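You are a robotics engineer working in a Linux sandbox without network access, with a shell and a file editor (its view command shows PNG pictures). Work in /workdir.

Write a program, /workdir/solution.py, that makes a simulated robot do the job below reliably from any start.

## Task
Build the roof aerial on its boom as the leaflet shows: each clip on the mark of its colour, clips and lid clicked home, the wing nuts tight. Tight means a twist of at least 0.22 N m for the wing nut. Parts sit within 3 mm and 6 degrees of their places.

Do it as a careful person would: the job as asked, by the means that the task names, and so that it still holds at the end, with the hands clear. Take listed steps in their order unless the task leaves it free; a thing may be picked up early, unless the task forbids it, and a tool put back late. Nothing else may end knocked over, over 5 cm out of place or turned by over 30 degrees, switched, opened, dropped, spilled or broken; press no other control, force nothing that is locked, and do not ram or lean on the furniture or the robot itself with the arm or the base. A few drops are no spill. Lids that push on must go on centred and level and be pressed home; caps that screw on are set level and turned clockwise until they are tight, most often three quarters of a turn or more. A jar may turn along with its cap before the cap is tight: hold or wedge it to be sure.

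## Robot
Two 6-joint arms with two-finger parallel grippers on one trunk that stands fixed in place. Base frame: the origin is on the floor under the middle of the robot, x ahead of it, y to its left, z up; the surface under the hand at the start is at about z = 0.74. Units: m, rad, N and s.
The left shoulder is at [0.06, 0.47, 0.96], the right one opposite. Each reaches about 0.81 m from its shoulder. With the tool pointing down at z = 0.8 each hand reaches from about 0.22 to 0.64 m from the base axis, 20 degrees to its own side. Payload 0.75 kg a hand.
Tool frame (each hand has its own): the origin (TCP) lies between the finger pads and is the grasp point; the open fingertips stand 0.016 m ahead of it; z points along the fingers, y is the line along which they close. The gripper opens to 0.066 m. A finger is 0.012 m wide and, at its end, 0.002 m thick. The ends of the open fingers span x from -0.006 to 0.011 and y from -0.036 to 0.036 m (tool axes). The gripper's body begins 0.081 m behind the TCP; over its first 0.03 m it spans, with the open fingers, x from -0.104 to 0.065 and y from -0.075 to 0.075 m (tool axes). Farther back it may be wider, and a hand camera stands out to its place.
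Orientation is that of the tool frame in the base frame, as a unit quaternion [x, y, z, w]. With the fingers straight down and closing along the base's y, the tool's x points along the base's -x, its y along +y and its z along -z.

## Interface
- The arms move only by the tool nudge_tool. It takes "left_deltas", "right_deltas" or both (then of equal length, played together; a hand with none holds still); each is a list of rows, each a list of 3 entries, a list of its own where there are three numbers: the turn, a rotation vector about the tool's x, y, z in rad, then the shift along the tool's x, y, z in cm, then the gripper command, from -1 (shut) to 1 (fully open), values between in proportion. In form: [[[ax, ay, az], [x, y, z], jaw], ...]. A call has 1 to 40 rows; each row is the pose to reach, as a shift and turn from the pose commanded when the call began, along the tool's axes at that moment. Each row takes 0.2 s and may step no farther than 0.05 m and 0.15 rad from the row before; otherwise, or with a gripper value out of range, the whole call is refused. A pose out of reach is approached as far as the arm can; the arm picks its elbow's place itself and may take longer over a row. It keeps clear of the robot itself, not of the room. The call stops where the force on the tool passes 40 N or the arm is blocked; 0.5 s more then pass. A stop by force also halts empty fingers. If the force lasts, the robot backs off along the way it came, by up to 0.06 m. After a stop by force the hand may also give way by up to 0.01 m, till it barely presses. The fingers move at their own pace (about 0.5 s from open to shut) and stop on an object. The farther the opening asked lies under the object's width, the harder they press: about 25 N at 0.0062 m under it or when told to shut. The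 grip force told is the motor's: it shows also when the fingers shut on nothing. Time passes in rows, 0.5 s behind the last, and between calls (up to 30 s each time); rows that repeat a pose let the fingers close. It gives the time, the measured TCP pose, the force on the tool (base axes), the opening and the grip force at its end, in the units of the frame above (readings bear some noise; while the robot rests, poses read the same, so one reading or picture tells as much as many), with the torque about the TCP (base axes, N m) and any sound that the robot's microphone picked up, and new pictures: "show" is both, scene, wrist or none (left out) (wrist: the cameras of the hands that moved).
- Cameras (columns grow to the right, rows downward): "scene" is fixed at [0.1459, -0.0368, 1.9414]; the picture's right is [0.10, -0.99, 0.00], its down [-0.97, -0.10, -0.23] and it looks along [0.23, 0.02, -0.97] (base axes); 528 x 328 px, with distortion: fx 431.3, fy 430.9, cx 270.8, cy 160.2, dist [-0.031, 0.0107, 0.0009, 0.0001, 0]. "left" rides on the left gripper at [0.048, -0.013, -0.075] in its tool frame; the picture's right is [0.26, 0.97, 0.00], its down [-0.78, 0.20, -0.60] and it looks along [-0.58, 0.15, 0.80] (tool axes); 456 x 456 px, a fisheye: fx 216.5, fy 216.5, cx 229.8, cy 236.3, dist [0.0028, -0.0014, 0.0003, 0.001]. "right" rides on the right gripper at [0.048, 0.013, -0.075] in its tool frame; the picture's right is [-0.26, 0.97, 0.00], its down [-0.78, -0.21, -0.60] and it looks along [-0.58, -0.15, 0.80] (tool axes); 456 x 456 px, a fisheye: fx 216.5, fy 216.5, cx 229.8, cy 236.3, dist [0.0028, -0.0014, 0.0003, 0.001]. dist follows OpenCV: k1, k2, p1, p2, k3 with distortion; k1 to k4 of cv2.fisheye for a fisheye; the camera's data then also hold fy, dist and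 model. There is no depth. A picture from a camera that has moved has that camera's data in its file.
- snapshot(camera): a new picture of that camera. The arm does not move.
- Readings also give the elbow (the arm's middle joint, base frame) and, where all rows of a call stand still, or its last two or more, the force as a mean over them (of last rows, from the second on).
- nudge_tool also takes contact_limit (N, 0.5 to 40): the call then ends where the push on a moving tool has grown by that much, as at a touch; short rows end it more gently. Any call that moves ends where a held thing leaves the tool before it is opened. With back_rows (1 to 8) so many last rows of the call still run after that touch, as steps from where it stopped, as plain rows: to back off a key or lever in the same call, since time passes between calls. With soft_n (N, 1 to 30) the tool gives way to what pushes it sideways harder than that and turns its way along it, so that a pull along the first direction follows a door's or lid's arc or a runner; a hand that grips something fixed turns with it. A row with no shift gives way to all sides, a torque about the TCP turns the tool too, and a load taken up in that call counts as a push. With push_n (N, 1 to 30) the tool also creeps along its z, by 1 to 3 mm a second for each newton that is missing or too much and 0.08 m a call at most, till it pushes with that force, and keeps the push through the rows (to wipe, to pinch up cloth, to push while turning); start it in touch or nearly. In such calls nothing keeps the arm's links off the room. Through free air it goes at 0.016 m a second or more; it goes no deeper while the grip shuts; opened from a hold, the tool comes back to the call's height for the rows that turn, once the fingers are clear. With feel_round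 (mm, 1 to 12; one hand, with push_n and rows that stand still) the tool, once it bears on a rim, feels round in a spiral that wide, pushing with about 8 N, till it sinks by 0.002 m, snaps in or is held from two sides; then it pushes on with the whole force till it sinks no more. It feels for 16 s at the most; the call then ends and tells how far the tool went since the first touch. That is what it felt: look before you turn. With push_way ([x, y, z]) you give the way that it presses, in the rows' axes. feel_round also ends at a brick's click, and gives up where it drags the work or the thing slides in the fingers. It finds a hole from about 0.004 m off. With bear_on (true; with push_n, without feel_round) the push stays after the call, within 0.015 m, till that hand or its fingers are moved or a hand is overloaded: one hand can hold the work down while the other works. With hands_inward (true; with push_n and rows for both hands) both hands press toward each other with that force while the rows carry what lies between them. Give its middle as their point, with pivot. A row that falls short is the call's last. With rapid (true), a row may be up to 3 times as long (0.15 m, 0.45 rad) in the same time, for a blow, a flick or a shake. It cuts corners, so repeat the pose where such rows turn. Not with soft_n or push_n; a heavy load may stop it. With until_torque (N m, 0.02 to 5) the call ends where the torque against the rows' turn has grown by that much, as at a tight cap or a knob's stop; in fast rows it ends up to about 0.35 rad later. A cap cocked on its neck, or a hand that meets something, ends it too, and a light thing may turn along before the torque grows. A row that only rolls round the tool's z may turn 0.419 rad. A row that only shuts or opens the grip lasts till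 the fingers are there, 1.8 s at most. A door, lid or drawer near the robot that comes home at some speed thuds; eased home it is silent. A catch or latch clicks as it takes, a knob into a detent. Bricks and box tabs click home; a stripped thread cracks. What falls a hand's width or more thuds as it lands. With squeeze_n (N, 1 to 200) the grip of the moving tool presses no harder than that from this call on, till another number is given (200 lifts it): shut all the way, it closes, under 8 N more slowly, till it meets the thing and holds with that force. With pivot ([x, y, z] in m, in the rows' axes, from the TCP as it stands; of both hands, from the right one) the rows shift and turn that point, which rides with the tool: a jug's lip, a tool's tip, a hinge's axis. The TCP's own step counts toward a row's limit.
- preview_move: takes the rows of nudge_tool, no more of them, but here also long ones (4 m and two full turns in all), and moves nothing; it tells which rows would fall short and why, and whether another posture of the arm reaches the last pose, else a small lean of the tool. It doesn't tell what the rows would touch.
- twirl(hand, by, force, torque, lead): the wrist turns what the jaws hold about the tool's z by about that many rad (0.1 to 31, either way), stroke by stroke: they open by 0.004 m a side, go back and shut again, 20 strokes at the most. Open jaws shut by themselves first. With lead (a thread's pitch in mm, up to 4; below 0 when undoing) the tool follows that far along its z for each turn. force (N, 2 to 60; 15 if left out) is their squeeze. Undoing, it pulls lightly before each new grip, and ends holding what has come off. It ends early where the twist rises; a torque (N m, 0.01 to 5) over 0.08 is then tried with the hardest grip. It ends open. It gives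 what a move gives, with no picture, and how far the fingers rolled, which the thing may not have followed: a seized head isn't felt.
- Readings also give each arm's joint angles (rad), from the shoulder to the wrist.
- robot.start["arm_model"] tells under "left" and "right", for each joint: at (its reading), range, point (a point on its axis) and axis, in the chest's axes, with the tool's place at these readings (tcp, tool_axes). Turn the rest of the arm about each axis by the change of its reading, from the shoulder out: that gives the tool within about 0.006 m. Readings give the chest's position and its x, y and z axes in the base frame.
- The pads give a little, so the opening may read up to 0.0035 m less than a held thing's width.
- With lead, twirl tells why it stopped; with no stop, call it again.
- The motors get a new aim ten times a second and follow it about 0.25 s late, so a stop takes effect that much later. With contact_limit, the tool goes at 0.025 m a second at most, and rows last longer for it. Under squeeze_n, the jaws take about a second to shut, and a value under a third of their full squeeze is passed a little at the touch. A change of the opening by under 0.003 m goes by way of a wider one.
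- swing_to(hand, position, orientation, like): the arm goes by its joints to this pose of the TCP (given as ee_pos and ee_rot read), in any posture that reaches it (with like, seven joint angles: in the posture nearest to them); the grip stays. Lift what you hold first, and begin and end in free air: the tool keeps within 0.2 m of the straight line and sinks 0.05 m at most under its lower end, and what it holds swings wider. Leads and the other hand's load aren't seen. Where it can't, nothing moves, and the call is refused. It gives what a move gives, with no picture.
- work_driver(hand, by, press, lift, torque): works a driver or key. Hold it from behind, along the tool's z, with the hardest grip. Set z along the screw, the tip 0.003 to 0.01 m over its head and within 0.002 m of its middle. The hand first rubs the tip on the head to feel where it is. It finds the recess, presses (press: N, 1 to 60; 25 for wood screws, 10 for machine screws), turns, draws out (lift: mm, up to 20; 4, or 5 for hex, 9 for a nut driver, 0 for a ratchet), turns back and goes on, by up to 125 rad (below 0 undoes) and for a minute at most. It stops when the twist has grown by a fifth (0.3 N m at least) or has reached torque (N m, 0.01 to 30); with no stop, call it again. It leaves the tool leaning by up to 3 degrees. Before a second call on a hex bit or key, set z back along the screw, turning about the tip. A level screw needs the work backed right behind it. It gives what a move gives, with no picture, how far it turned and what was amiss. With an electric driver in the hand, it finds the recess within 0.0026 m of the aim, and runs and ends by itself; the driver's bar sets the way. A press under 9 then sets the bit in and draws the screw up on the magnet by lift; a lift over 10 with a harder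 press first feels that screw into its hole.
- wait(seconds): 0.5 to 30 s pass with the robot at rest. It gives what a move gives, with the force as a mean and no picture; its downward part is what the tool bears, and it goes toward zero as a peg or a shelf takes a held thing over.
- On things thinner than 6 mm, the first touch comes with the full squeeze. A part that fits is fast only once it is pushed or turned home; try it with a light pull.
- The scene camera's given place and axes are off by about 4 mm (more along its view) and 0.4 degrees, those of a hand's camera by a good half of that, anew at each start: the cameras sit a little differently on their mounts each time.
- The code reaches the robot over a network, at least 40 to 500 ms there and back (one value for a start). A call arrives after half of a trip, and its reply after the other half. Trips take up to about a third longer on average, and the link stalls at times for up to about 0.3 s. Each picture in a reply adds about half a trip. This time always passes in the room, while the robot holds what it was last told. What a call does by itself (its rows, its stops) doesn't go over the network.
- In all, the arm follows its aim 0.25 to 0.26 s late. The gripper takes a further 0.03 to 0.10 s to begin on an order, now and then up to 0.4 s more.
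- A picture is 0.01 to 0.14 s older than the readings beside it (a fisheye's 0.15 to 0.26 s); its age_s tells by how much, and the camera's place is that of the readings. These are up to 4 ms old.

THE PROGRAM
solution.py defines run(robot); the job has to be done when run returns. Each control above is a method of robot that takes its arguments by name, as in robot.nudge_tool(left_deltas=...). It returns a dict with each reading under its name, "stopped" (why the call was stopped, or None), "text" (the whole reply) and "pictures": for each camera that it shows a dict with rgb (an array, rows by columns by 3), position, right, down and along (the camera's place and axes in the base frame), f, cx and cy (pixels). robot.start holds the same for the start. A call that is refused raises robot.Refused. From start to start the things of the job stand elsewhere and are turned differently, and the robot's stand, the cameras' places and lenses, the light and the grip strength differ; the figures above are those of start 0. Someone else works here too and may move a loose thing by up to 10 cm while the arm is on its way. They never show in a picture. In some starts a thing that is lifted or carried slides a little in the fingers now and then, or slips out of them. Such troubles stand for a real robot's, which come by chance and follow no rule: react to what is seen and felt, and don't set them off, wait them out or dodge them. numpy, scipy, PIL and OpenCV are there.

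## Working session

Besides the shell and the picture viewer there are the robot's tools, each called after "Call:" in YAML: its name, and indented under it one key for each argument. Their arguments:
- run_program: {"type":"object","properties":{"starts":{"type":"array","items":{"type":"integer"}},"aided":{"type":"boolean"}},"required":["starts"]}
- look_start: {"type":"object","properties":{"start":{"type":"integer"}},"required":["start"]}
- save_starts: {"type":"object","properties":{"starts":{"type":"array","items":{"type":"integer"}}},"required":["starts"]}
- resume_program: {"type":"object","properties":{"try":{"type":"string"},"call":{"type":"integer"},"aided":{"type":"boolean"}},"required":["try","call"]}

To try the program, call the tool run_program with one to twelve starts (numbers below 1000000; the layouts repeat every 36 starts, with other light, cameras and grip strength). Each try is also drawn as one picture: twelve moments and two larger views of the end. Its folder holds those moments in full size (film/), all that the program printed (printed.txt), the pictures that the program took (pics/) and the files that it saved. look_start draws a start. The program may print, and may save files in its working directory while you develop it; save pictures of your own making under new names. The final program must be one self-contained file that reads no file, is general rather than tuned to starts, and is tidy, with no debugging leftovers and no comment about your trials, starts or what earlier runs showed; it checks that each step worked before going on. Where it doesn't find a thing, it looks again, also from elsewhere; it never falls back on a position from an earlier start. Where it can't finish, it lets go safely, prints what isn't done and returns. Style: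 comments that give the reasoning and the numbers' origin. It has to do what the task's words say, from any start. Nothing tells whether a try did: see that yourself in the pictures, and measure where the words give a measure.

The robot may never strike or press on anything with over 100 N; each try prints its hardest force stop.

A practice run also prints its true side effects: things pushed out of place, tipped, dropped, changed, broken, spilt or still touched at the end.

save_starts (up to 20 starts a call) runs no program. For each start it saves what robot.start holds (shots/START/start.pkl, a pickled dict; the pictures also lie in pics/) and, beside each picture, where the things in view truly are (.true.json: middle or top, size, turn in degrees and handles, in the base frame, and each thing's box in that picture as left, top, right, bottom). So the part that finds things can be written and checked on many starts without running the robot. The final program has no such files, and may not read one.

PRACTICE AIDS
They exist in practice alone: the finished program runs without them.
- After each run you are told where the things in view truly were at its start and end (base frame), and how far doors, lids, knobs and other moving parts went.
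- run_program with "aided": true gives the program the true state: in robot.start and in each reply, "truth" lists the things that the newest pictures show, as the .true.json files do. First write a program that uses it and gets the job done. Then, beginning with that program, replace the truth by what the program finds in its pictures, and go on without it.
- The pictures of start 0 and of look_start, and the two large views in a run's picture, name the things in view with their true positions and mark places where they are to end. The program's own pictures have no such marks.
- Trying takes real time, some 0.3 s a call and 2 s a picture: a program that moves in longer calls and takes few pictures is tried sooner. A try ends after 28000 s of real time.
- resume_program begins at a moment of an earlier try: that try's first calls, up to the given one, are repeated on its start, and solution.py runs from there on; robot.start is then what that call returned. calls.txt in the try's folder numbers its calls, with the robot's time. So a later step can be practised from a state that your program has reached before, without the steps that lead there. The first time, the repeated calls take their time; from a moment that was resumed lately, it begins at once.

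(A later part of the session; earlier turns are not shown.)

```bash
cd /workdir && cat src/20_pictures.py src/30_belief.py
```

```text
# ---------------------------------------------------------------- pictures
# A pixel's tone is (brightness, red against blue, green against both), in logarithms and
# counted from the table's tone, which takes out the light and the camera's colour cast.
# Each paint has its middle tone and its spread, sampled under many lights.

PAINTS = {
    'table': ((-0.1, 0.02, 0), (0.9, 0.17, 0.07)),
    'red': ((-0.3, 0.62, -0.43), (1.5, 0.55, 0.22)),
    'orange': ((0, 0.92, 0.07), (1.3, 0.52, 0.17)),
    'yellow': ((0.1, 0.80, 0.46), (1.3, 0.75, 0.26)),
    'green': ((-0.3, -0.58, 0.56), (1.4, 0.45, 0.30)),
    'blue': ((-0.3, -1.35, -0.09), (1.4, 0.55, 0.22)),
    'purple': ((-0.1, -0.70, -0.49), (1.4, 0.42, 0.27)),
    'white': ((0.6, -0.38, 0.01), (0.65, 0.20, 0.10)),
    'alloy': ((0.75, -0.50, 0), (0.65, 0.25, 0.10)),
    'chrome': ((0.6, -0.45, 0), (0.7, 0.25, 0.10)),
    'grey': ((0.3, -0.48, 0), (0.5, 0.20, 0.10)),
    'steel': ((0.2, -0.42, 0), (0.7, 0.25, 0.10)),
    'black': ((-0.8, -0.42, -0.01), (0.85, 0.27, 0.12)),
    'board': ((-0.5, -0.60, 0.36), (1.0, 0.35, 0.22)),
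    'brass': ((0.15, 0.10, 0.21), (0.8, 0.42, 0.11)),
}
MIRRORS = ('alloy', 'brass')
WOOD_HUE = (0.51, 0.01)
IMAGE_CIRCLE = 230


def sample(image, pixels, how=cv2.INTER_LINEAR):
    return cv2.remap(image, pixels.astype(np.float32), None, how)


def cast(scene, rays):
    """Range, paint and normal of what camera rays hit among (shape, pose) pairs."""
    ranges = np.full(len(rays), np.inf)
    paints = np.full(len(rays), '', 'U8')
    normals = np.zeros((len(rays), 3))
    for shape, place in scene:
        chosen, reach, paint, normal = shape.cast(inv(place)[:3, 3], rays @ place[:3, :3])
        nearer = reach < ranges[chosen]
        chosen = chosen[nearer]
        ranges[chosen], paints[chosen] = reach[nearer], paint[nearer]
        normals[chosen] = normal[nearer] @ place[:3, :3].T
    return ranges, paints, normals


class View:
    """One picture of a hand's fisheye camera, with the readings that go with it."""

    def __init__(self, arm, picture):
        self.arm, self.angles, self.opening = arm, arm.angles, arm.opening
        self.focal = np.float32([picture['f'], picture['fy']])
        self.centre = np.float32([picture['cx'], picture['cy']])
        self.bulge = np.float32([*picture['dist'][::-1], 1])
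        self.rgb = cv2.GaussianBlur(picture['rgb'].astype(np.float32), (0, 0), 0.6)
        self.fingers = Shape(finger_solids(self.opening, FINGER_COVER, 'finger'))
        red, green, blue = cv2.split(np.log(self.rgb + 8))
        self.raw = cv2.merge([(red + green + blue) / 3, red - blue, green - (red + blue) / 2])
        arm.wood_hues.append(self.middle_tone(WOOD_HUE, (0.22, 0.12))[1:])

    def middle_tone(self, hue, spread):
        alike = (abs(self.raw[..., 1:] - hue) < spread).all(2)
        return np.median(self.raw[alike | ~alike.any()], axis=0)

    def tones(self):
        # The hue is pooled over the camera's pictures, as a tan wall may fill a single one.
        hue = np.median(self.arm.wood_hues, axis=0)
        return self.raw - np.r_[self.middle_tone(hue, (0.1, 0.04))[0], hue]

    def unhidden(self):
        """1 for the pixels that look past the fingers, else 0; cast at every fourth."""
        rows, columns = np.mgrid[2:self.rgb.shape[0]:4, 2:self.rgb.shape[1]:4]
        pixels = np.c_[columns.ravel(), rows.ravel()]
        ranges, _, _ = cast([(self.fingers, inv(self.arm.camera.local))], self.rays(pixels))
        free = np.float32(np.isinf(ranges) & self.shows(pixels)).reshape(rows.shape)
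        return cv2.resize(cv2.erode(free, None), self.rgb.shape[1::-1])

    def project(self, points):
        x, y, z = np.moveaxis(points, -1, 0)
        radius = np.hypot(x, y) + 1e-12
        angle = np.arctan2(radius, z)
        scale = angle * np.polyval(self.bulge, angle * angle) / radius
        return points[..., :2] * scale[..., None] * self.focal + self.centre

    def rays(self, pixels):
        flat = (pixels - self.centre) / self.focal
        angle = radius = norm(flat, axis=1) + 1e-12
        for _ in range(3):
            angle = radius / np.polyval(self.bulge, angle * angle)
        return np.c_[flat * (np.sin(angle) / radius)[:, None], np.cos(angle)]

    def shows(self, pixels):
        inside = ((pixels > 4) & (pixels < np.array(self.rgb.shape[1::-1]) - 5)).all(-1)
        return inside & (norm(pixels - self.centre, axis=-1) < IMAGE_CIRCLE)

    def likeness(self, paint):
        """From 0 to 1 for each pixel: how much it looks like the paint."""
        middle, spread = np.float32(PAINTS[paint])
        return 1 / (1 + (((self.tones - middle) / spread) ** 2 @ np.ones(3, np.float32)) ** 2)


class Outline:
    """Points on those edges of a shape that a view should show, with the paint each side."""

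    def __init__(self, view, shape, place, others):
        self.view = view
        points, steps = shape.edges(inv(place)[:3, 3])
        pixels = view.project(apply(place, points))
        along = view.project(apply(place, points + steps)) - pixels
        length = norm(along, axis=1) + 1e-9
        # A point every 2.5 pixels: nearer ones would only repeat each other.
        kept = (np.diff(np.cumsum(np.r_[0, length]) // 2.5) > 0) & view.shows(pixels)
        points, pixels = points[kept], pixels[kept]
        across = (along / length[:, None])[kept, ::-1] * (1, -1)
        seen = apply(place, points)
        depth = norm(seen, axis=1)
        rays = np.vstack([seen / depth[:, None], view.rays(pixels - across),
                          view.rays(pixels + across)])
        ranges, paints, normals = cast([(shape, place)] + others, rays)
        ranges, paints = ranges.reshape(3, -1), paints.reshape(3, -1)[1:]
        normals = normals.reshape(3, -1, 3)[1:]
        hidden = ((ranges[0] < depth - 0.4 * MM) | (ranges.min(0) < depth - 6 * MM)
                  | (paints == 'finger').any(0))
        # The cradle looks like the table, and so do the metal flanks that mirror it.
        paints[(paints == 'wood') | np.isin(paints, MIRRORS) & (normals @ place[:3, 2] < 0.3)] = ''
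        creased = (normals.prod(0).sum(1) < 0.9) & ~np.isin(paints[0], ('', 'chrome'))
        kept = ~hidden & ((paints[0] != paints[1]) | creased)
        self.points, self.across, self.paints = points[kept], across[kept], paints[:, kept]

    def pixels(self, place):
        return self.view.project(apply(place, self.points))

    def flow(self, place):
        """How each point moves in the picture for each component of a step of the shape."""
        moved = [self.pixels(nudged(place, 1e-6 * unit)) for unit in np.eye(6)]
        return np.stack(moved - self.pixels(place), -1) * 1e6

    def contrast(self, pixels, blur):
        """For each row of pixel places: how well the paints change there as drawn."""
        score, total = np.zeros(len(pixels)), 1e-9
        for paint in sorted(PAINTS.keys() & set(self.paints.ravel())):
            side = (self.paints[1] == paint) * 1 - (self.paints[0] == paint)
            chosen = np.flatnonzero(side)
            if len(chosen):
                # By the root of their number, so that small marks count beside long edges.
                weight = np.sqrt(len(chosen))
                chosen = chosen[::len(chosen) // 100 + 1]
                image = cv2.GaussianBlur(self.view.likeness(paint), (0, 0), 0.7 * blur)
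                inward = (self.across * side[:, None])[chosen] * (blur + 0.5)
                score += weight * (sample(image, pixels[:, chosen] + inward)
                                   - sample(image, pixels[:, chosen] - inward)).mean(1)
                total += weight
        return score / total

    def gaps(self, place, spread):
        """How far across each point the likeliest edge lies, and how strong that is."""
        offsets = np.arange(-np.ceil(2 * spread) - 1, np.ceil(2 * spread) + 1.1, 0.5)
        line = self.pixels(place)[:, None] + self.across[:, None] * offsets[:, None]
        along = self.across[:, None, ::-1] * (1, -1)
        profile = sum(sample(self.view.rgb, line + k * along, cv2.INTER_CUBIC) for k in (-1, 0, 1))
        slope = norm(profile[:, 2:] - profile[:, :-2], axis=2) / 3
        before, here, after, offsets = slope[:, :-2], slope[:, 1:-1], slope[:, 2:], offsets[2:-2]
        peaks = np.where((here >= before) & (here >= after), here, 0)
        best = (np.minimum(peaks, 30) * np.exp(-0.5 * (offsets / spread) ** 2)).argmax(1)
        rows = np.arange(len(best))
        before, here, after = before[rows, best], peaks[rows, best], after[rows, best]
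        summit = np.clip((before - after) / np.minimum(before - 2 * here + after, -1e-6), -1, 1)
        return offsets[best] + 0.25 * summit, here


def match_paints(outline, place, covariance):
    """Searches the likely poses, from coarse to fine, for the one whose paints fit best."""
    chance = np.random.default_rng(0)
    flow, stiffness = outline.flow(place), inv(covariance)
    best, spread = np.zeros(6), covariance
    for _ in range(6):
        sway = np.sqrt(np.einsum('nij,jk,nik->n', flow, spread, flow).mean())
        if sway < 1:
            break
        steps = best + chance.normal(size=(int(np.clip(200 * sway, 500, 5000)), 6)) @ (
            np.linalg.cholesky(spread).T)
        steps[0] = best
        turns = Rotation.from_rotvec(steps[:, 3:]).as_matrix()
        points = outline.points @ turns.transpose(0, 2, 1) + steps[:, None, :3]
        score = outline.contrast(outline.view.project(apply(place, points)),
                                 np.clip(sway / 4, 1, 4))
        score *= np.exp(-0.01 * ((steps @ stiffness) * steps).sum(1))
        leaders = steps[np.argsort(-score)[:20]]
        best = leaders[0]
        spread = (leaders - best).T @ (leaders - best) / 40 + 0.02 * spread
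    return nudged(place, best)


class Fit:
    """A shape's pose in the camera's frame, fitted to a view from an uncertain guess."""

    def __init__(self, view, shape, guess, covariance, others):
        self.support = self.contrast = 0
        outline = Outline(view, shape, guess, others)
        self.in_sight = len(outline.points) >= 15
        if not self.in_sight:
            return
        painted = np.isin(outline.paints, list(PAINTS)).any()
        place = match_paints(outline, guess, covariance) if painted else guess
        outline = Outline(view, shape, place, others)
        if len(outline.points) < 12:
            return
        stiffness = inv(covariance)
        for spread in (2, 1.5, 1, 1) if painted else (6, 4, 3, 2, 1.5, 1):
            gaps, strength = outline.gaps(place, spread)
            slopes = np.einsum('ni,nij->nj', outline.across, outline.flow(place))
            step = step_between(guess, place)
            wanted = gaps + slopes @ step
            for _ in range(4):
                # Faint edges count less, and those far from the others' verdict hardly at all.
                weight = (np.minimum(strength / 12, 1) / (1 + (gaps / spread) ** 2) / spread) ** 2
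                self.information = slopes.T @ (slopes * weight[:, None])
                self.pull = slopes.T @ (weight * wanted)
                step = np.linalg.solve(self.information + stiffness, self.pull)
                gaps = wanted - slopes @ step
            place = nudged(guess, step)
        # The drawings are good to about 0.5 mm, which is over a pixel from close by.
        slack = max(1, 0.5 * MM * view.focal[0] / norm(place[:3, 3]))
        self.support = np.mean((abs(gaps) < slack) & (strength > 5))
        self.contrast = outline.contrast(outline.pixels(place)[None], 1)[0] if painted else 1
        self.outline, self.place, self.step = outline, place, step

    @property
    def good(self):
        return self.support > 0.5 and self.contrast > 0.2


# ---------------------------------------------------------------- what is believed

class Belief:
    """A Kalman filter over the errors of both arms and the poses of all things."""

    def __init__(self):
        self.values, self.covariance = np.zeros(0), np.zeros((0, 0))

    def add(self, deviations):
        count = len(deviations)
        slot = slice(len(self.values), len(self.values) + count)
        self.values = np.pad(self.values, (0, count))
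        self.covariance = np.pad(self.covariance, (0, count))
        self.fade(slot, deviations)
        return slot

    def fade(self, slot, deviations, kept=0.0):
        """Forgets what was learnt about some values, all of it or all but a share."""
        self.values[slot] *= kept
        self.covariance[slot] *= kept
        self.covariance[:, slot] *= kept
        self.loosen(slot, np.sqrt(1 - kept ** 2) * np.array(deviations))

    def loosen(self, slot, deviations):
        self.covariance[slot, slot] += np.diag(np.square(deviations))

    def spread(self, slopes):
        return slopes @ self.covariance @ slopes.T

    def learn(self, slopes, fit, floor):
        """Takes in a fit, which is trusted no further than the floor however sharp it is."""
        spread = self.spread(slopes) + np.diag(floor ** 2)
        gain = self.covariance @ slopes.T @ inv(np.eye(6) + fit.information @ spread)
        self.values += gain @ fit.pull
        self.covariance -= gain @ fit.information @ (slopes @ self.covariance)
        self.covariance = (self.covariance + self.covariance.T) / 2


class Frame:
    """An uncertain pose that rides on another frame, on a hand or on the room (None)."""

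    def __init__(self, belief):
        self.belief, self.slot = belief, belief.add(np.zeros(6))
        self.carrier = self.anchor = None

    def put(self, carrier, anchor, deviations):
        self.carrier, self.anchor = carrier, anchor
        self.belief.fade(self.slot, deviations)

    def loosen(self, deviations):
        self.belief.loosen(self.slot, deviations)

    @property
    def local(self):
        return nudged(self.anchor, self.belief.values[self.slot])

    @property
    def pose(self):
        return self.carrier.pose @ self.local if self.carrier else self.local

    def slopes(self):
        """How the pose moves in the base frame with each value of the belief."""
        slopes = self.carrier.slopes() if self.carrier else np.zeros((6, len(self.belief.values)))
        slopes[:, self.slot] += adjoint(self.pose)
        return slopes


class TrueHand:
    """Where a hand truly is, given its joint readings and what is known of their errors."""

    # In rad for each joint, from pictures of known things: a fixed offset, bending under
    # the arm's weight, a rest that changes with the posture, and the encoders' steps.
    OFFSET = (0.015, 0.015, 0.015, 0.04, 0.04, 0.04)
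    BENDING = (0, 0.01, 0.01, 0, 0.01, 0)
    WANDER = (0.001, 0.001, 0.0015, 0.003, 0.003, 0.003)
    ROUNDING = (0.0006,) * 6

    def __init__(self, belief, name, angles):
        self.belief, self.name, self.angles = belief, name, angles
        self.offset, self.bending = belief.add(self.OFFSET), belief.add(self.BENDING)
        self.wander, self.rounding = belief.add(self.WANDER), belief.add(self.ROUNDING)
        self.mount = Frame(belief)
        self.mount.put(None, pose(shoulder(name)), doubt(4, 0.3))

    def read(self, angles):
        travel = norm(angles - self.angles)
        if travel > 0:
            self.belief.fade(self.wander, self.WANDER, kept=np.exp(-travel / 0.8))
            self.belief.fade(self.rounding, self.ROUNDING)
        self.angles = angles

    def errors(self, angles):
        values = self.belief.values
        return (values[self.offset] + values[self.bending] * joint_loads(angles)
                + values[self.wander] + values[self.rounding])

    @property
    def stand(self):
        return self.mount.pose @ inv(self.mount.anchor)

    def pose_at(self, angles):
        return self.stand @ tool_pose(self.name, angles + self.errors(angles))

    @property
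    def pose(self):
        return self.pose_at(self.angles)

    def rough_angles(self, targets):
        return joint_angles(self.name, inv(self.stand) @ targets) - self.belief.values[self.offset]

    def angles_for(self, target):
        """The readings at which the hand truly has the target pose."""
        true = joint_angles(self.name, inv(self.stand) @ target)
        return true - self.errors(true - self.errors(true))

    def slopes(self):
        slopes = self.mount.slopes()
        twists = joint_twists(self.name, self.angles + self.errors(self.angles))
        slopes[:, self.offset] = slopes[:, self.wander] = slopes[:, self.rounding] = twists
        slopes[:, self.bending] = twists * joint_loads(self.angles)
        return slopes
```

```bash
cd /workdir && cat src/40_arm.py src/50_room.py
```

```text
# ---------------------------------------------------------------- moving an arm

class Setback(Exception):
    """A step did not go as meant; the part is to be looked for and tried anew."""


WIDE_OPEN = 0.066


class Arm:
    """Moves one arm by its joints, making up for their sag and friction."""

    def __init__(self, robot, name, belief):
        self.robot, self.name = robot, name
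        self.take_readings(robot.start)
        self.hand = TrueHand(belief, name, self.angles)
        self.ways = np.zeros(6)
        self.asked_opening = WIDE_OPEN
        self.held = self.grip = None
        self.clicked = False
        self.wood_hues = []
        picture = robot.start['pictures'][name]
        axes = np.transpose([picture['right'], picture['down'], picture['along']])
        told = pose(picture['position'], Rotation.from_matrix(axes).as_rotvec())
        self.camera = Frame(belief)
        self.camera.put(self.hand, inv(tool_pose(name, self.angles)) @ told, doubt(1.5, 0.3))

    def take_readings(self, reply):
        # The third of the seven angles belongs to no joint.
        self.angles = np.delete(reply[self.name + '_joint angles'], 2)
        self.opening = reply[self.name + '_grip_width']
        self.force = np.array(reply[self.name + '_contact_force'])
        self.torque = np.array(reply[self.name + '_torque'])

    def aim(self, angles, ways):
        """The pose to command so that joints coming these ways stop at these angles.

        Measured by moving to and fro: each joint stops short by its friction, and the
        shoulder and the elbow also sag under their load (rad).
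        """
        load = joint_loads(angles)[1]
        friction = np.array([0.0024, 0.005 + 0.017 * load, 0.007, 0.0024, 0.004, 0.0025])
        sag = np.array([0, 0.025 * load, 0.005, 0, 0, 0])
        return tool_pose(self.name, angles - sag + friction * ways)

    def course(self, waypoints, pace):
        """Commanded poses through joint waypoints, the first being the present one."""
        here = self.angles
        aims = [self.aim(here, self.ways)]
        for goal in waypoints:
            # Under half a step of the encoders a joint is as near as it can be told.
            moving = abs(goal - here) > 0.0008
            goal = np.where(moving, goal, here)
            self.ways = np.where(moving, np.sign(goal - here), self.ways)
            fine = [self.aim(angles, self.ways) for angles in np.linspace(here, goal, 9)]
            steps = np.array([step_between(a, b) for a, b in itertools.pairwise(fine)])
            rows = 8 * max(norm(steps[:, :3], axis=1).max() / pace,
                           norm(steps[:, 3:], axis=1).max() / 0.135)
            if norm(step_between(aims[-1], fine[0])) > 0.002:
                aims.append(fine[0])
            aims += [self.aim(angles, self.ways)
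                     for angles in np.linspace(here, goal, int(rows) + 2)[1:]]
            here = goal
        return aims

    def play(self, aims, **options):
        """Sends commanded poses as rows, 40 to a call, and gives the last reply."""
        jaw = 2 * self.asked_opening / WIDE_OPEN - 1
        for first in range(0, len(aims) - 1, 40):
            steps = [step_between(aims[first], aim) for aim in aims[first + 1:first + 41]]
            rows = [[step[3:].tolist(), (step[:3] * 100).tolist(), jaw] for step in steps]
            reply = self.robot.nudge_tool(**{self.name + '_deltas': rows}, **options)
            self.take_readings(reply)
            self.hand.read(self.angles)
            self.clicked |= any(word in str(reply.get('heard')) for word in ('snap', 'click'))
            if reply['stopped']:
                self.ways = np.zeros(6)
                break
        return reply

    def follow(self, waypoints, pace=0.04):
        if np.isnan(waypoints).any():
            raise Setback('out of reach')
        aims = self.course(waypoints, pace)
        if stopped := self.play(aims + aims[-1:])['stopped']:
            raise Setback(stopped)

    def line(self, start, target):
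        """Joint waypoints, 15 mm apart at most, along a straight line of the true hand."""
        step = step_between(start, target)
        shares = np.linspace(0, 1, int(norm(step[:3]) / 0.015) + 2)[1:]
        return [self.hand.angles_for(nudged(start, share * step)) for share in shares]

    def slide(self, target, pace=0.01):
        self.follow(self.line(self.hand.pose, target), pace)

    def settle(self, target, pace=0.01, within=1.0 * MM):
        """Goes straight to a pose in free air and corrects what the joints fell short by."""
        self.slide(target, pace)
        for _ in range(3):
            miss = step_between(self.hand.pose, target)
            if norm(miss[:3]) < within and norm(miss[3:]) < 0.7 * DEGREE:
                break
            # Every move scatters by some 0.6 mm, so half of a small miss is mere chance.
            self.slide(nudged(self.hand.pose, miss * (0.5 if norm(miss[:3]) < 2.5 * MM else 0.9)))

    def bear_down(self, depth):
        """Lowers only the command; against a stop each mm of it presses with about 1.2 N."""
        aim = self.aim(self.angles, self.ways)
        if stopped := self.play([aim] + [raised(aim, -depth)] * 2)['stopped']:
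            raise Setback(stopped)

    def roll(self, angle, pace, **options):
        """Turns the last joint alone, clockwise from above, and gives why it stopped if it did."""
        turns = np.linspace(0, angle, int(abs(angle) / pace) + 2)
        self.ways[5] = np.sign(angle) * HANDS[self.name]
        return self.play([about_z(turn) for turn in turns], **options)['stopped']

    @property
    def rolled(self):
        return self.angles[5] * HANDS[self.name]

    def set_opening(self, opening):
        self.asked_opening = float(np.clip(opening, 0, WIDE_OPEN))
        return self.play([np.eye(4)] * 5)

    def view(self):
        return View(self, self.robot.snapshot(camera=self.name)['pictures'][self.name])


# ---------------------------------------------------------------- the table and its things

CELL = 2 * MM
GRID = np.moveaxis(np.mgrid[0.15:0.95:CELL, -0.85:0.95:CELL], 0, -1)
ON_TABLE = doubt((4, 4, 0.1), (0.1, 0.1, 6))
FIT_FLOOR = doubt(0.3, 0.15)
TRUNK_FRONT, TRUNK_HEIGHT = 0.195, 0.17


def cells(points):
    """Index into maps of the table; points beyond it get its border."""
    index = np.rint((points[..., :2] - GRID[0, 0]) / CELL).astype(int)
    return tuple(np.moveaxis(np.clip(index, 0, np.array(GRID.shape[:2]) - 1), -1, 0))


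def widened(image, by):
    size = 2 * round(by / CELL) + 1
    return cv2.dilate(np.float32(image), cv2.getStructuringElement(cv2.MORPH_ELLIPSE, (size, size)))


class Thing(Frame):
    def __init__(self, belief, name, solids):
        super().__init__(belief)
        self.name, self.shape = name, Shape(solids)
        self.found = False
        # Its upper and lower skin, by rays from far above and far below.
        low, high = self.shape.low + 0.1 * MM, self.shape.high
        flat = np.mgrid[low[0]:high[0]:1.3 * MM, low[1]:high[1]:1.3 * MM, 0:1].reshape(3, -1).T
        self.top, paints = self.skin(flat, np.array([0, 0, 50.0]))
        self.patches = {paint: paints == paint for paint in np.unique(paints)}
        self.underside, _ = self.skin(flat, np.array([0, 0, -50.0]))

    def skin(self, flat, eye):
        chosen, ranges, paints, _ = self.shape.cast(eye, flat - eye)
        hit = np.isfinite(ranges)
        return eye + (flat - eye)[chosen[hit]] * ranges[hit, None], paints[hit]

    def stencils(self, turn):
        """Its top view, turned: for each paint a mask, and the ring of table around it."""
        half = int(norm(self.top[:, :2], axis=1).max() / CELL) + 8
        index = np.rint(apply(about_z(turn), self.top)[:, :2] / CELL).astype(int) + half
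        masks = {paint: np.zeros((2 * half + 1,) * 2, np.float32) for paint in self.patches}
        for paint, mask in masks.items():
            mask[tuple(index[self.patches[paint]].T)] = 1
        whole = sum(masks.values()) > 0
        masks['table'] = widened(whole, 12 * MM) - widened(whole, 6 * MM)
        return {paint: mask / mask.sum() for paint, mask in masks.items() if paint in PAINTS}


def camera_pose(view):
    return view.arm.hand.pose_at(view.angles) @ view.arm.camera.local


def sightings(view, points):
    """The pixels of a map of points, and their worth: slanting looks smear and hide things."""
    camera = np.float32(camera_pose(view))
    rays = np.float32(points) - camera[:3, 3]
    pixels = view.project(rays @ camera[:3, :3])
    steepness = rays[..., 2] ** 2 / (rays ** 2 @ np.ones(3, np.float32))
    return pixels, sample(view.unhidden, pixels) * steepness ** 6


def best_views(views, place):
    return sorted(views, key=lambda view: -sightings(view, [[place[:3, 3]]])[1].item())


def plan_view(views, paint, height, ground=GRID):
    """How much the level at this height looks like the paint, seen from above."""
    total, weights = 0, 1e-3
    level = np.insert(ground, 2, TABLE + height, -1)
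    for view in views:
        pixels, weight = sightings(view, level)
        total, weights = total + weight * sample(view.likeness(paint), pixels), weights + weight
    return total / weights


class Room:
    """The things on the table, as far as the pictures have shown them."""

    def __init__(self, belief, parts):
        self.belief, self.parts = belief, parts
        self.boom = Thing(belief, 'boom', boom_solids() + cradle_solids())
        self.bench = np.zeros(GRID.shape[:2], bool)
        self.standing = np.zeros(GRID.shape[:2], np.float32)
        self.overhanging = np.float32(GRID[..., 0] < TRUNK_FRONT) * TRUNK_HEIGHT

    def things(self, but=None):
        return [thing for thing in [self.boom] + self.parts if thing.found and thing is not but]

    def taken(self, margin, but=None):
        """A map of the cells that the known things cover."""
        covered = np.zeros(GRID.shape[:2])
        for thing in self.things(but):
            covered[cells(apply(thing.pose, thing.top))] = 1
        return widened(covered, margin) > 0

    def fit(self, view, thing):
        """Fits a thing to a view, and gives how the fit hangs on the belief."""
        camera = view.arm.camera
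        seen_from = inv(camera.pose)
        slopes = adjoint(inv(thing.pose)) @ (thing.slopes() - camera.slopes())
        others = [(other.shape, seen_from @ other.pose) for other in self.things(but=thing)]
        others.append((view.fingers, inv(camera.local)))
        # It searches wider than the filter believes, lest one bad fit lock out good ones.
        spread = 2 * self.belief.spread(slopes) + np.diag((2 * FIT_FLOOR) ** 2)
        return Fit(view, thing.shape, seen_from @ thing.pose, spread, others), slopes

    def observe(self, view, things):
        """Learns from where a view shows these things, and gives their fits."""
        view.arm.hand.read(view.angles)
        fits = {}
        for thing in things:
            fits[thing], slopes = self.fit(view, thing)
            if fits[thing].good:
                self.belief.learn(slopes, fits[thing], FIT_FLOOR)
        view.arm.hand.read(view.arm.angles)
        return fits

    def observe_fingers(self, view):
        """The fingers' outline tells how the camera truly sits on the hand."""
        arm = view.arm
        slopes = adjoint(inv(arm.hand.pose)) @ (arm.hand.slopes() - arm.camera.slopes())
        shape = Shape(finger_solids(view.opening, FINGER_ENDS, 'pad'))
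        roots = Shape(finger_solids(view.opening, FINGER_COVER[1:], 'finger'))
        guess = inv(arm.camera.local)
        fit = Fit(view, shape, guess, 2 * self.belief.spread(slopes), [(roots, guess)])
        if fit.good:
            self.belief.learn(slopes, fit, FIT_FLOOR)
        return fit

    def likely_places(self, thing, views, ground=GRID, slack=0):
        """Upright poses on the table whose top view looks like the thing, the best first."""
        free = np.float32(~self.taken(4 * MM, but=thing)[cells(ground)])
        plans = {paint: free * plan_view(views, paint, thing.top[patch, 2].mean(), ground)
                 for paint, patch in thing.patches.items() if paint in PAINTS}
        plans = {paint: widened(plan, slack) for paint, plan in plans.items()}
        table = np.maximum(plan_view(views, 'table', thing.top[:, 2].mean(), ground), 1 - free)
        best, turns = np.zeros((2,) + table.shape)
        # All parts look the same after half a turn; the boom does not.
        for turn in np.arange(0, 360 if thing is self.boom else 180, 5) * DEGREE:
            stencils = thing.stencils(turn)
            ring = stencils['table']
            shares = [np.maximum(cv2.filter2D(plan, -1, stencils[paint] - ring), 0.02)
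                      for paint, plan in plans.items()]
            score = np.prod(shares, axis=0) ** (1 / len(shares)) * cv2.filter2D(table, -1, ring)
            turns[score > best] = turn
            best = np.maximum(best, score)
        while best.max() > 0.06:
            cell = np.unravel_index(best.argmax(), best.shape)
            yield best[cell], pose((*ground[cell], TABLE), (0, 0, turns[cell]))
            best[norm(ground - ground[cell], axis=-1) < 0.025] = 0

    def find_boom(self, views):
        """Finds the boom in single views, for only through it do the views come to agree."""
        boom, middle = self.boom, GRID[50:300, 200:700]
        guesses = [guess for view in views if abs(camera_pose(view)[1, 3]) < 0.22 for guess
                   in itertools.islice(self.likely_places(boom, [view], middle, 8 * MM), 1)]
        for _, place in sorted(guesses, key=lambda guess: -guess[0]):
            boom.put(None, place, doubt((20, 20, 0.1), (0.05, 0.05, 4)))
            nearest = sorted(views, key=lambda view: apart(camera_pose(view), place))
            boom.found = sum(self.observe(view, [boom])[boom].good for view in nearest) >= 4
            if boom.found:
                break
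        return boom.found

    def find(self, thing, views):
        """Looks for a thing all over the table, and confirms it by its edges."""
        thing.found = False
        for _, place in itertools.islice(self.likely_places(thing, views), 4):
            thing.put(None, place, ON_TABLE)
            fits = [self.observe(view, [thing])[thing] for view in best_views(views, place)[:4]]
            if any(fit.good for fit in fits):
                thing.found = True
                break
        return thing.found

    def chart(self, views):
        """Maps the heights of all that is neither bare table nor part of the kit."""
        kit = np.vstack([apply(thing.pose, thing.top) for thing in self.things()])
        beyond = np.maximum(kit[:, :2].min(0) - GRID, GRID - kit[:, :2].max(0))
        # Floor and walls may look like the table, so only the kit's own span is trusted.
        self.bench = (beyond < 0).all(-1)
        covered = (plan_view(views, 'table', 0) < 0.45) & ~self.taken(8 * MM)
        covered &= GRID[..., 0] > kit[:, 0].min()
        _, regions = cv2.connectedComponents(np.uint8(widened(covered, 4 * MM) == 0))
        bare = widened(regions == np.bincount(regions[self.bench])[1:].argmax() + 1, 4 * MM)
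        # What is under 5 cm wide is but the smear of a part.
        covered = cv2.morphologyEx(1 - bare, cv2.MORPH_OPEN, np.ones((25, 25))) > 0
        # A leaflet hides all behind it; it leans back by 20 degrees and is 0.28 m high.
        leaflets = np.logical_and.accumulate(covered[::-1])[::-1]
        slopes = np.minimum(leaflets.cumsum(0) * CELL / np.tan(20 * DEGREE), 0.29)
        # The rest is taken as high as the label feeder, whose label juts 35 mm forward.
        boxes = 0.078 * (covered & ~leaflets)
        self.standing = np.float32(np.where(beyond[..., 1] > 0.13, 0.5, slopes + boxes))
        labels = widened(np.roll(boxes, -round(0.035 / CELL), 0), 4 * MM)
        self.overhanging = np.maximum(self.overhanging, labels)
```

```bash
cd /workdir && cat src/55_parts.py src/60_plan.py
```

```text
# ---------------------------------------------------------------- grips and seats

# The hand's pose in the part's frame, the part's width there, the grip's cost (1 is as
# much as setting the part down once more), and whether it will do to seat the part.
Grip = collections.namedtuple('Grip', 'pose width cost firm')
PITCHES = range(-50, 51, 10)
FINGER_ROOM = 12 * MM
BACKED = pose((0, 0, -20 * MM))


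def grips(middles, turns, width, cost=0.0, rolls=(0, 12, -12), pitches=PITCHES):
    """Grips (mm, degrees) that close along the turned y axis, leaning about x and y."""
    made = []
    for middle, turn, flip, roll, pitch in itertools.product(
            np.array(middles) * MM, *map(np.radians, (turns, (0, 180), rolls, pitches))):
        # The pads' lowest corner reaches 6 mm past the middle, however they are pitched.
        rise = (6 * np.cos(pitch) + 7 * abs(np.sin(pitch)) - 6) * MM
        hand = (pose(middle, (0, 0, turn + flip)) @ pose(turn=(roll, 0, 0))
                @ pose((0, 0, rise), (0, pitch, 0)) @ FINGERS_DOWN @ pose((-2 * MM, 0, -10 * MM)))
        made.append(Grip(hand, width * MM, cost + 0.5 * bool(roll) + 1 + hand[2, 2],
                         firm=not cost and not roll))
    return made


class Part(Thing):
    """A loose thing with its grips, and its seat on the boom.

    The seat is (y, z) in the boom's drawing; from the hover height over it (mm) the part
    just clears the boom and the studs.
    """

    def __init__(self, belief, name, solids, seat, hover, fixing, all_grips):
        super().__init__(belief, name, solids)
        self.hover, self.fixing, self.fitted = hover * MM, fixing, False
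        self.grips = sorted(all_grips, key=lambda grip: grip.cost)
        turns = np.arange(0, 360, 30 if fixing == 'thread' else 180) * DEGREE
        self.seats = np.array([pose(np.r_[0, seat] * MM, (0, 0, turn)) for turn in turns])
        # Its underside thinned to a point every 4 mm, for the many checks of room.
        _, chosen = np.unique(self.underside[:, :2] // (4 * MM), axis=0, return_index=True)
        self.sole = self.underside[chosen]


def leaflet_steps(belief):
    """The parts, step by step; within a step the order is free."""
    part = functools.partial(Part, belief)
    by_clip = grips([(0, 0, 21)], [0], 16)
    by_rod = grips([(x, 0, 20) for x in (-50, -28, 28, 50)], [0], 8, 0.5,
                   rolls=PITCHES, pitches=range(-30, 31, 15))
    directors = [part(colour + ' director', director_solids(colour), (MARKS[colour], 36), 15,
                      'click', by_clip + by_rod) for colour in COLOURS]
    dipole = part('dipole', dipole_solids(), (MARKS['black'], 36), 15, 'click',
                  grips([(0, 0, 26)], [0], 40) + grips([(0, 0, 29.5)], [90], 50, 0.2))
    lid = part('lid', lid_solids(), (MARKS['black'], 66), 9, 'click',
               grips([(0, 0, 13.5)], [0], 40) + grips([(0, 0, 13.5)], [90], 50)
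               + grips([(0, 0, 22)], range(0, 180, 15), 9, 0.5, rolls=[0]))
    saddle = part('saddle', saddle_solids(), (222, 48), 30, None,
                  grips([(0, 0, 7.5)], [90], 32) + grips([(0, 30, 12), (0, -30, 12)], [90], 32, 0.4))
    reflector = part('reflector', reflector_solids(), (122, 36), 21, None,
                     grips([(0, 0, 20.5)], [0], 26)
                     + grips([(35, 0, 20.5), (-35, 0, 20.5)], [0], 26, 0.7))
    strap = part('strap', strap_solids(), (222, 64), 14, None,
                 grips([(0, 0, 11)], [90], 26) + grips([(0, 30, 6.2), (0, -30, 6.2)], [90], 26, 1))
    # Only a straight grip on the hub, with the fingers between the wings, can screw a nut.
    by_hub = grips([(0, 0, 9)], [90], 15, rolls=[0], pitches=[0])
    aslant = grips([(0, 0, 9)], [75, 90, 105], 15, 0.2) + grips([(0, 0, 15)], [0], 33, 0.3)
    nuts = [part(f'wing nut {i}', nut_solids(), seat, 11, 'thread', by_hub + aslant)
            for i, seat in enumerate([(122, 57), (180, 67), (264, 67)], 1)]
    return [directors, [dipole], [lid], [saddle, reflector], [strap], nuts]


# ---------------------------------------------------------------- room to move

# Joint limits (rad) a little inside the true ones, and off the stretched elbow and wrist.
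LOWEST = np.array([-2.0, -1.0, 0.55, -2.4, 0.22, -2.9])
HIGHEST = np.array([2.0, 1.17, 2.6, 2.4, 1.9, 2.9])
EASE = np.array([0.1, 0.04, 0.15, 0.8, 0.13, 0.15])


def strain(angles):
    """0 for an easy posture, rising to 1 at a joint's limit, and infinite beyond."""
    slack = (np.minimum(angles - LOWEST, HIGHEST - angles) / EASE).min(-1)
    return np.where(slack >= 0, np.maximum(1 - slack, 0) + 0.03 * abs(angles[..., 5]), np.inf)


def cage(solid, counts):
    """Points on the skin of a solid that is lofted between two rectangles."""
    low, high, _ = solid
    shares = np.mgrid[tuple(slice(0, 1, count * 1j) for count in counts)].reshape(3, -1).T
    u, v, w = shares[(shares % 1 == 0).any(1)].T[..., None]
    corners = low + w[..., None] * (high - low)
    return corners[:, 0] + u * (corners[:, 1] - corners[:, 0]) + v * (corners[:, 3] - corners[:, 0])


@functools.cache
def finger_points(opening):
    sections = (-3, 8.5, 0, 2, 16), (-26, 26, 5, 26, -42), (-21, 21, 5, 28, -76)
    return np.vstack([cage(solid, (4, 3, levels)) for solid, levels
                      in zip(finger_solids(opening, sections, 'finger'), (10, 3) * 2)])


# The fingers' rail, the brackets on both sides of it, and the wrist. They fill the spans
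# that the task gives; their shape is as the other hand's camera shows it.
BODY_POINTS = np.vstack([cage(box(*span, 'body'), counts) for span, counts in (
    ((-22, 22, -75, 75, -115, -78), (3, 9, 3)), ((36, 65, -26, 26, -110, -76), (3, 4, 3)),
    ((-118, -36, -26, 26, -158, -99), (5, 4, 4)), ((-38, 38, -38, 38, -245, -140), (3, 3, 4)))])


class Terrain:
    """Height maps of the table, with some things left out or as if they were fitted."""

    def __init__(self, room, without=(), fitted=()):
        self.low, self.tall = room.standing.copy(), np.maximum(room.standing, room.overhanging)
        placed = [(thing, thing.pose) for thing in room.things() if thing not in without]
        for thing, place in placed + [(part, room.boom.pose @ part.seats[0]) for part in fitted]:
            skin = apply(place, thing.top)
            heights = np.float32(skin[:, 2] - TABLE)
            np.maximum.at(self.tall, cells(skin), heights)
            # A lying part can pass under the boom and under all that is fitted to it.
            np.maximum.at(self.low, cells(skin), heights * (heights < 45 * MM))
        self.roofed = widened(self.tall > self.low, 4 * MM) > 0
        self.padded = functools.cache(self.pad)

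    def pad(self, margin):
        heights = widened(self.tall, margin)
        return np.where(heights > 0, heights + margin, max(margin - 6 * MM, 0))

    def hits(self, poses, points, margin):
        """For each pose, whether any of the points that it carries is within the margin."""
        moved = points @ poses[:, :3, :3].transpose(0, 2, 1) + poses[:, None, :3, 3]
        return (moved[..., 2] - TABLE < self.padded(margin)[cells(moved)]).any(1)

    def hits_hand(self, poses, opening, margin):
        # The body's points lie farther apart, so they get more margin.
        return (self.hits(poses, finger_points(round(opening, 3)), margin)
                | self.hits(poses, BODY_POINTS, margin + 8 * MM))

    def route(self, arm, target):
        """Joint waypoints to a pose: up and back from both ends as far as needs be."""
        def toll(first, second):
            way = np.linspace(first, second, int(norm((first - second) * SWEEP) / 0.012) + 2)
            poses = np.array([arm.hand.pose_at(angles) for angles in way])
            cost = len(way)
            for margin, price in ((2 * MM, 1000), (16 * MM, 10)):
                hit = self.hits_hand(poses, max(arm.opening, arm.asked_opening), margin)
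                if arm.held:
                    hit |= self.hits(poses @ arm.held.local, arm.held.sole, margin)
                cost += price * hit.sum()
            return cost

        def gates(end):
            place = arm.hand.pose_at(end)
            options = [arm.hand.angles_for(pose((-back, 0, up)) @ place)
                       for back in (0, 0.04, 0.1, 0.2) for up in (0, 0.03, 0.07, 0.12) if back or up]
            options += [end - (0, up, 0, 0, 0, 0) for up in (0.1, 0.2, 0.35)]
            return [(0, end)] + [(toll(end, gate), gate) for gate in options
                                 if np.isfinite(strain(gate))]

        goal = arm.hand.angles_for(target)
        if np.isnan(goal).any():
            raise Setback('out of reach')
        least, best = np.inf, None
        pairs = itertools.product(gates(arm.angles), gates(goal))
        for (leave, first), (enter, second) in sorted(pairs, key=lambda p: p[0][0] + p[1][0]):
            if leave + enter < least and (cost := leave + toll(first, second) + enter) < least:
                least, best = cost, [first, second, goal]
        return best


# About how far a radian of each joint sweeps the hand or what it holds.
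SWEEP = np.array([0.6, 0.6, 0.4, 0.2, 0.2, 0.15])


# ---------------------------------------------------------------- planning a part's way

Take = collections.namedtuple('Take', 'cost arm grip way_out')
Drop = collections.namedtuple('Drop', 'cost place seat')
NO_TAKE = Take(np.inf, None, None, None)


class Planner:
    """Chooses the hand and the grip for a part, and where that grip can bring it."""

    def __init__(self, room, arms, part, without=(), fitted=()):
        self.room, self.arms, self.part = room, arms, part
        self.terrain = Terrain(room, (part, *without), fitted)

    def effort(self, arm, grip, places):
        """The cost of holding the part at each of these places; infinite where it can't be."""
        poses = places @ grip.pose
        costs = np.maximum(*(strain(arm.hand.rough_angles(raised(poses, up))) for up in (0, 0.045)))
        for margin, price in ((2 * MM, np.inf), (6 * MM, 0.5)):
            left = np.flatnonzero(np.isfinite(costs))
            if len(left):
                hit = self.terrain.hits_hand(poses[left], grip.width + FINGER_ROOM, margin)
                costs[left[hit]] += price
        return costs

    def ways_out(self):
        """Paths that slide the part to where it can be lifted, the shortest first."""
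        here, sole = self.part.pose, self.part.sole
        if self.part.carrier or not self.terrain.roofed[cells(apply(here, sole))].any():
            return [here[None]]
        middle, ways = pose(here[:3, 3]), []
        for turn, heading in itertools.product((0, 0.6, -0.6), np.arange(24) * np.pi / 12):
            for length in np.arange(0.02, 0.2, 0.01):
                step = np.array([length * np.cos(heading), length * np.sin(heading), 0, 0, 0, turn])
                end = nudged(middle, step * (1 - 6 * MM / length)) @ inv(middle) @ here
                if not self.terrain.roofed[cells(apply(end, sole))].any():
                    way = np.array([raised(nudged(middle, share * step) @ inv(middle) @ here, 2 * MM)
                                    for share in np.linspace(0, 1, int(length / 0.008) + 2)])
                    swept = np.vstack([apply(place, sole) for place in way[1:]])
                    if (swept[:, 2] - TABLE > self.terrain.low[cells(swept)]).all():
                        ways.append((length + 0.1 * abs(turn), np.concatenate([[here], way])))
                    break
        return [way for _, way in sorted(ways, key=lambda pair: pair[0])[:10]]

    def takes(self, grip):
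        """How each hand can get the part free with this grip."""
        for arm in self.arms:
            if np.isfinite(self.effort(arm, grip, self.part.pose[None])):
                ways = [Take(grip.cost + self.effort(arm, grip, way).max() + 0.08 * (len(way) - 1),
                             arm, grip, way[1:]) for way in self.ways_out]
                yield min(ways, key=lambda take: take.cost, default=NO_TAKE)

    def best_take(self, onward=lambda arm, grip: 0):
        best = NO_TAKE
        for grip in itertools.takewhile(lambda grip: grip.cost < best.cost, self.part.grips):
            for take in self.takes(grip):
                if take.cost < best.cost and (cost := take.cost + onward(take.arm, grip)) < best.cost:
                    best = take._replace(cost=cost)
        return best

    def to_seat(self, arm, grip):
        if not grip.firm:
            return Drop(np.inf, None, None)
        places = self.room.boom.pose @ self.part.seats
        # A leaning hand sees less of the seat, and pushes less truly.
        costs = self.effort(arm, grip, places) + 6 * (1 + grip.pose[2, 2])
        return Drop(costs.min(), places[costs.argmin()], self.part.seats[costs.argmin()])

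    def spots(self):
        """Bare places for the part, and the cost from each to the seat in one or two grips."""
        free = self.room.bench & (widened(self.terrain.tall, 12 * MM) == 0)
        middles = GRID[::8, ::8][free[::8, ::8]]
        places = []
        for turn in np.arange(12) * np.pi / 12:
            sole = apply(about_z(turn), self.part.sole)[:, :2]
            places += [pose((x, y, TABLE), (0, 0, turn))
                       for x, y in middles[free[cells(middles[:, None] + sole)].all(1)]]
        places = np.random.default_rng(0).permutation(places)[:600].reshape(-1, 4, 4)
        holds = [(arm, grip) for arm in self.arms for grip in self.part.grips if grip.cost < 0.5]
        costs = np.array([grip.cost + self.effort(arm, grip, places) for arm, grip in holds])
        seating = np.array([[self.to_seat(arm, grip).cost] for arm, grip in holds])
        relay = (costs + (costs + seating).min(0)).min(1, keepdims=True, initial=np.inf) + 1
        return places, (costs + np.minimum(seating, relay)).min(0)

    def to_table(self, arm, grip):
        places, onward = self.spots
        if not len(places):
            return Drop(np.inf, None, None)
        distances = norm(places[:, :2, 3] - self.part.pose[:2, 3], axis=1)
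        costs = 1 + self.effort(arm, grip, places) + onward + 0.3 * distances
        return Drop(costs.min(), places[costs.argmin()], None)

    def onward(self, arm, grip):
        """The seat if the grip serves well there, else the better of seat and table."""
        direct = self.to_seat(arm, grip)
        if direct.cost < 1:
            return direct
        return min(direct, self.to_table(arm, grip), key=lambda drop: drop.cost)
```

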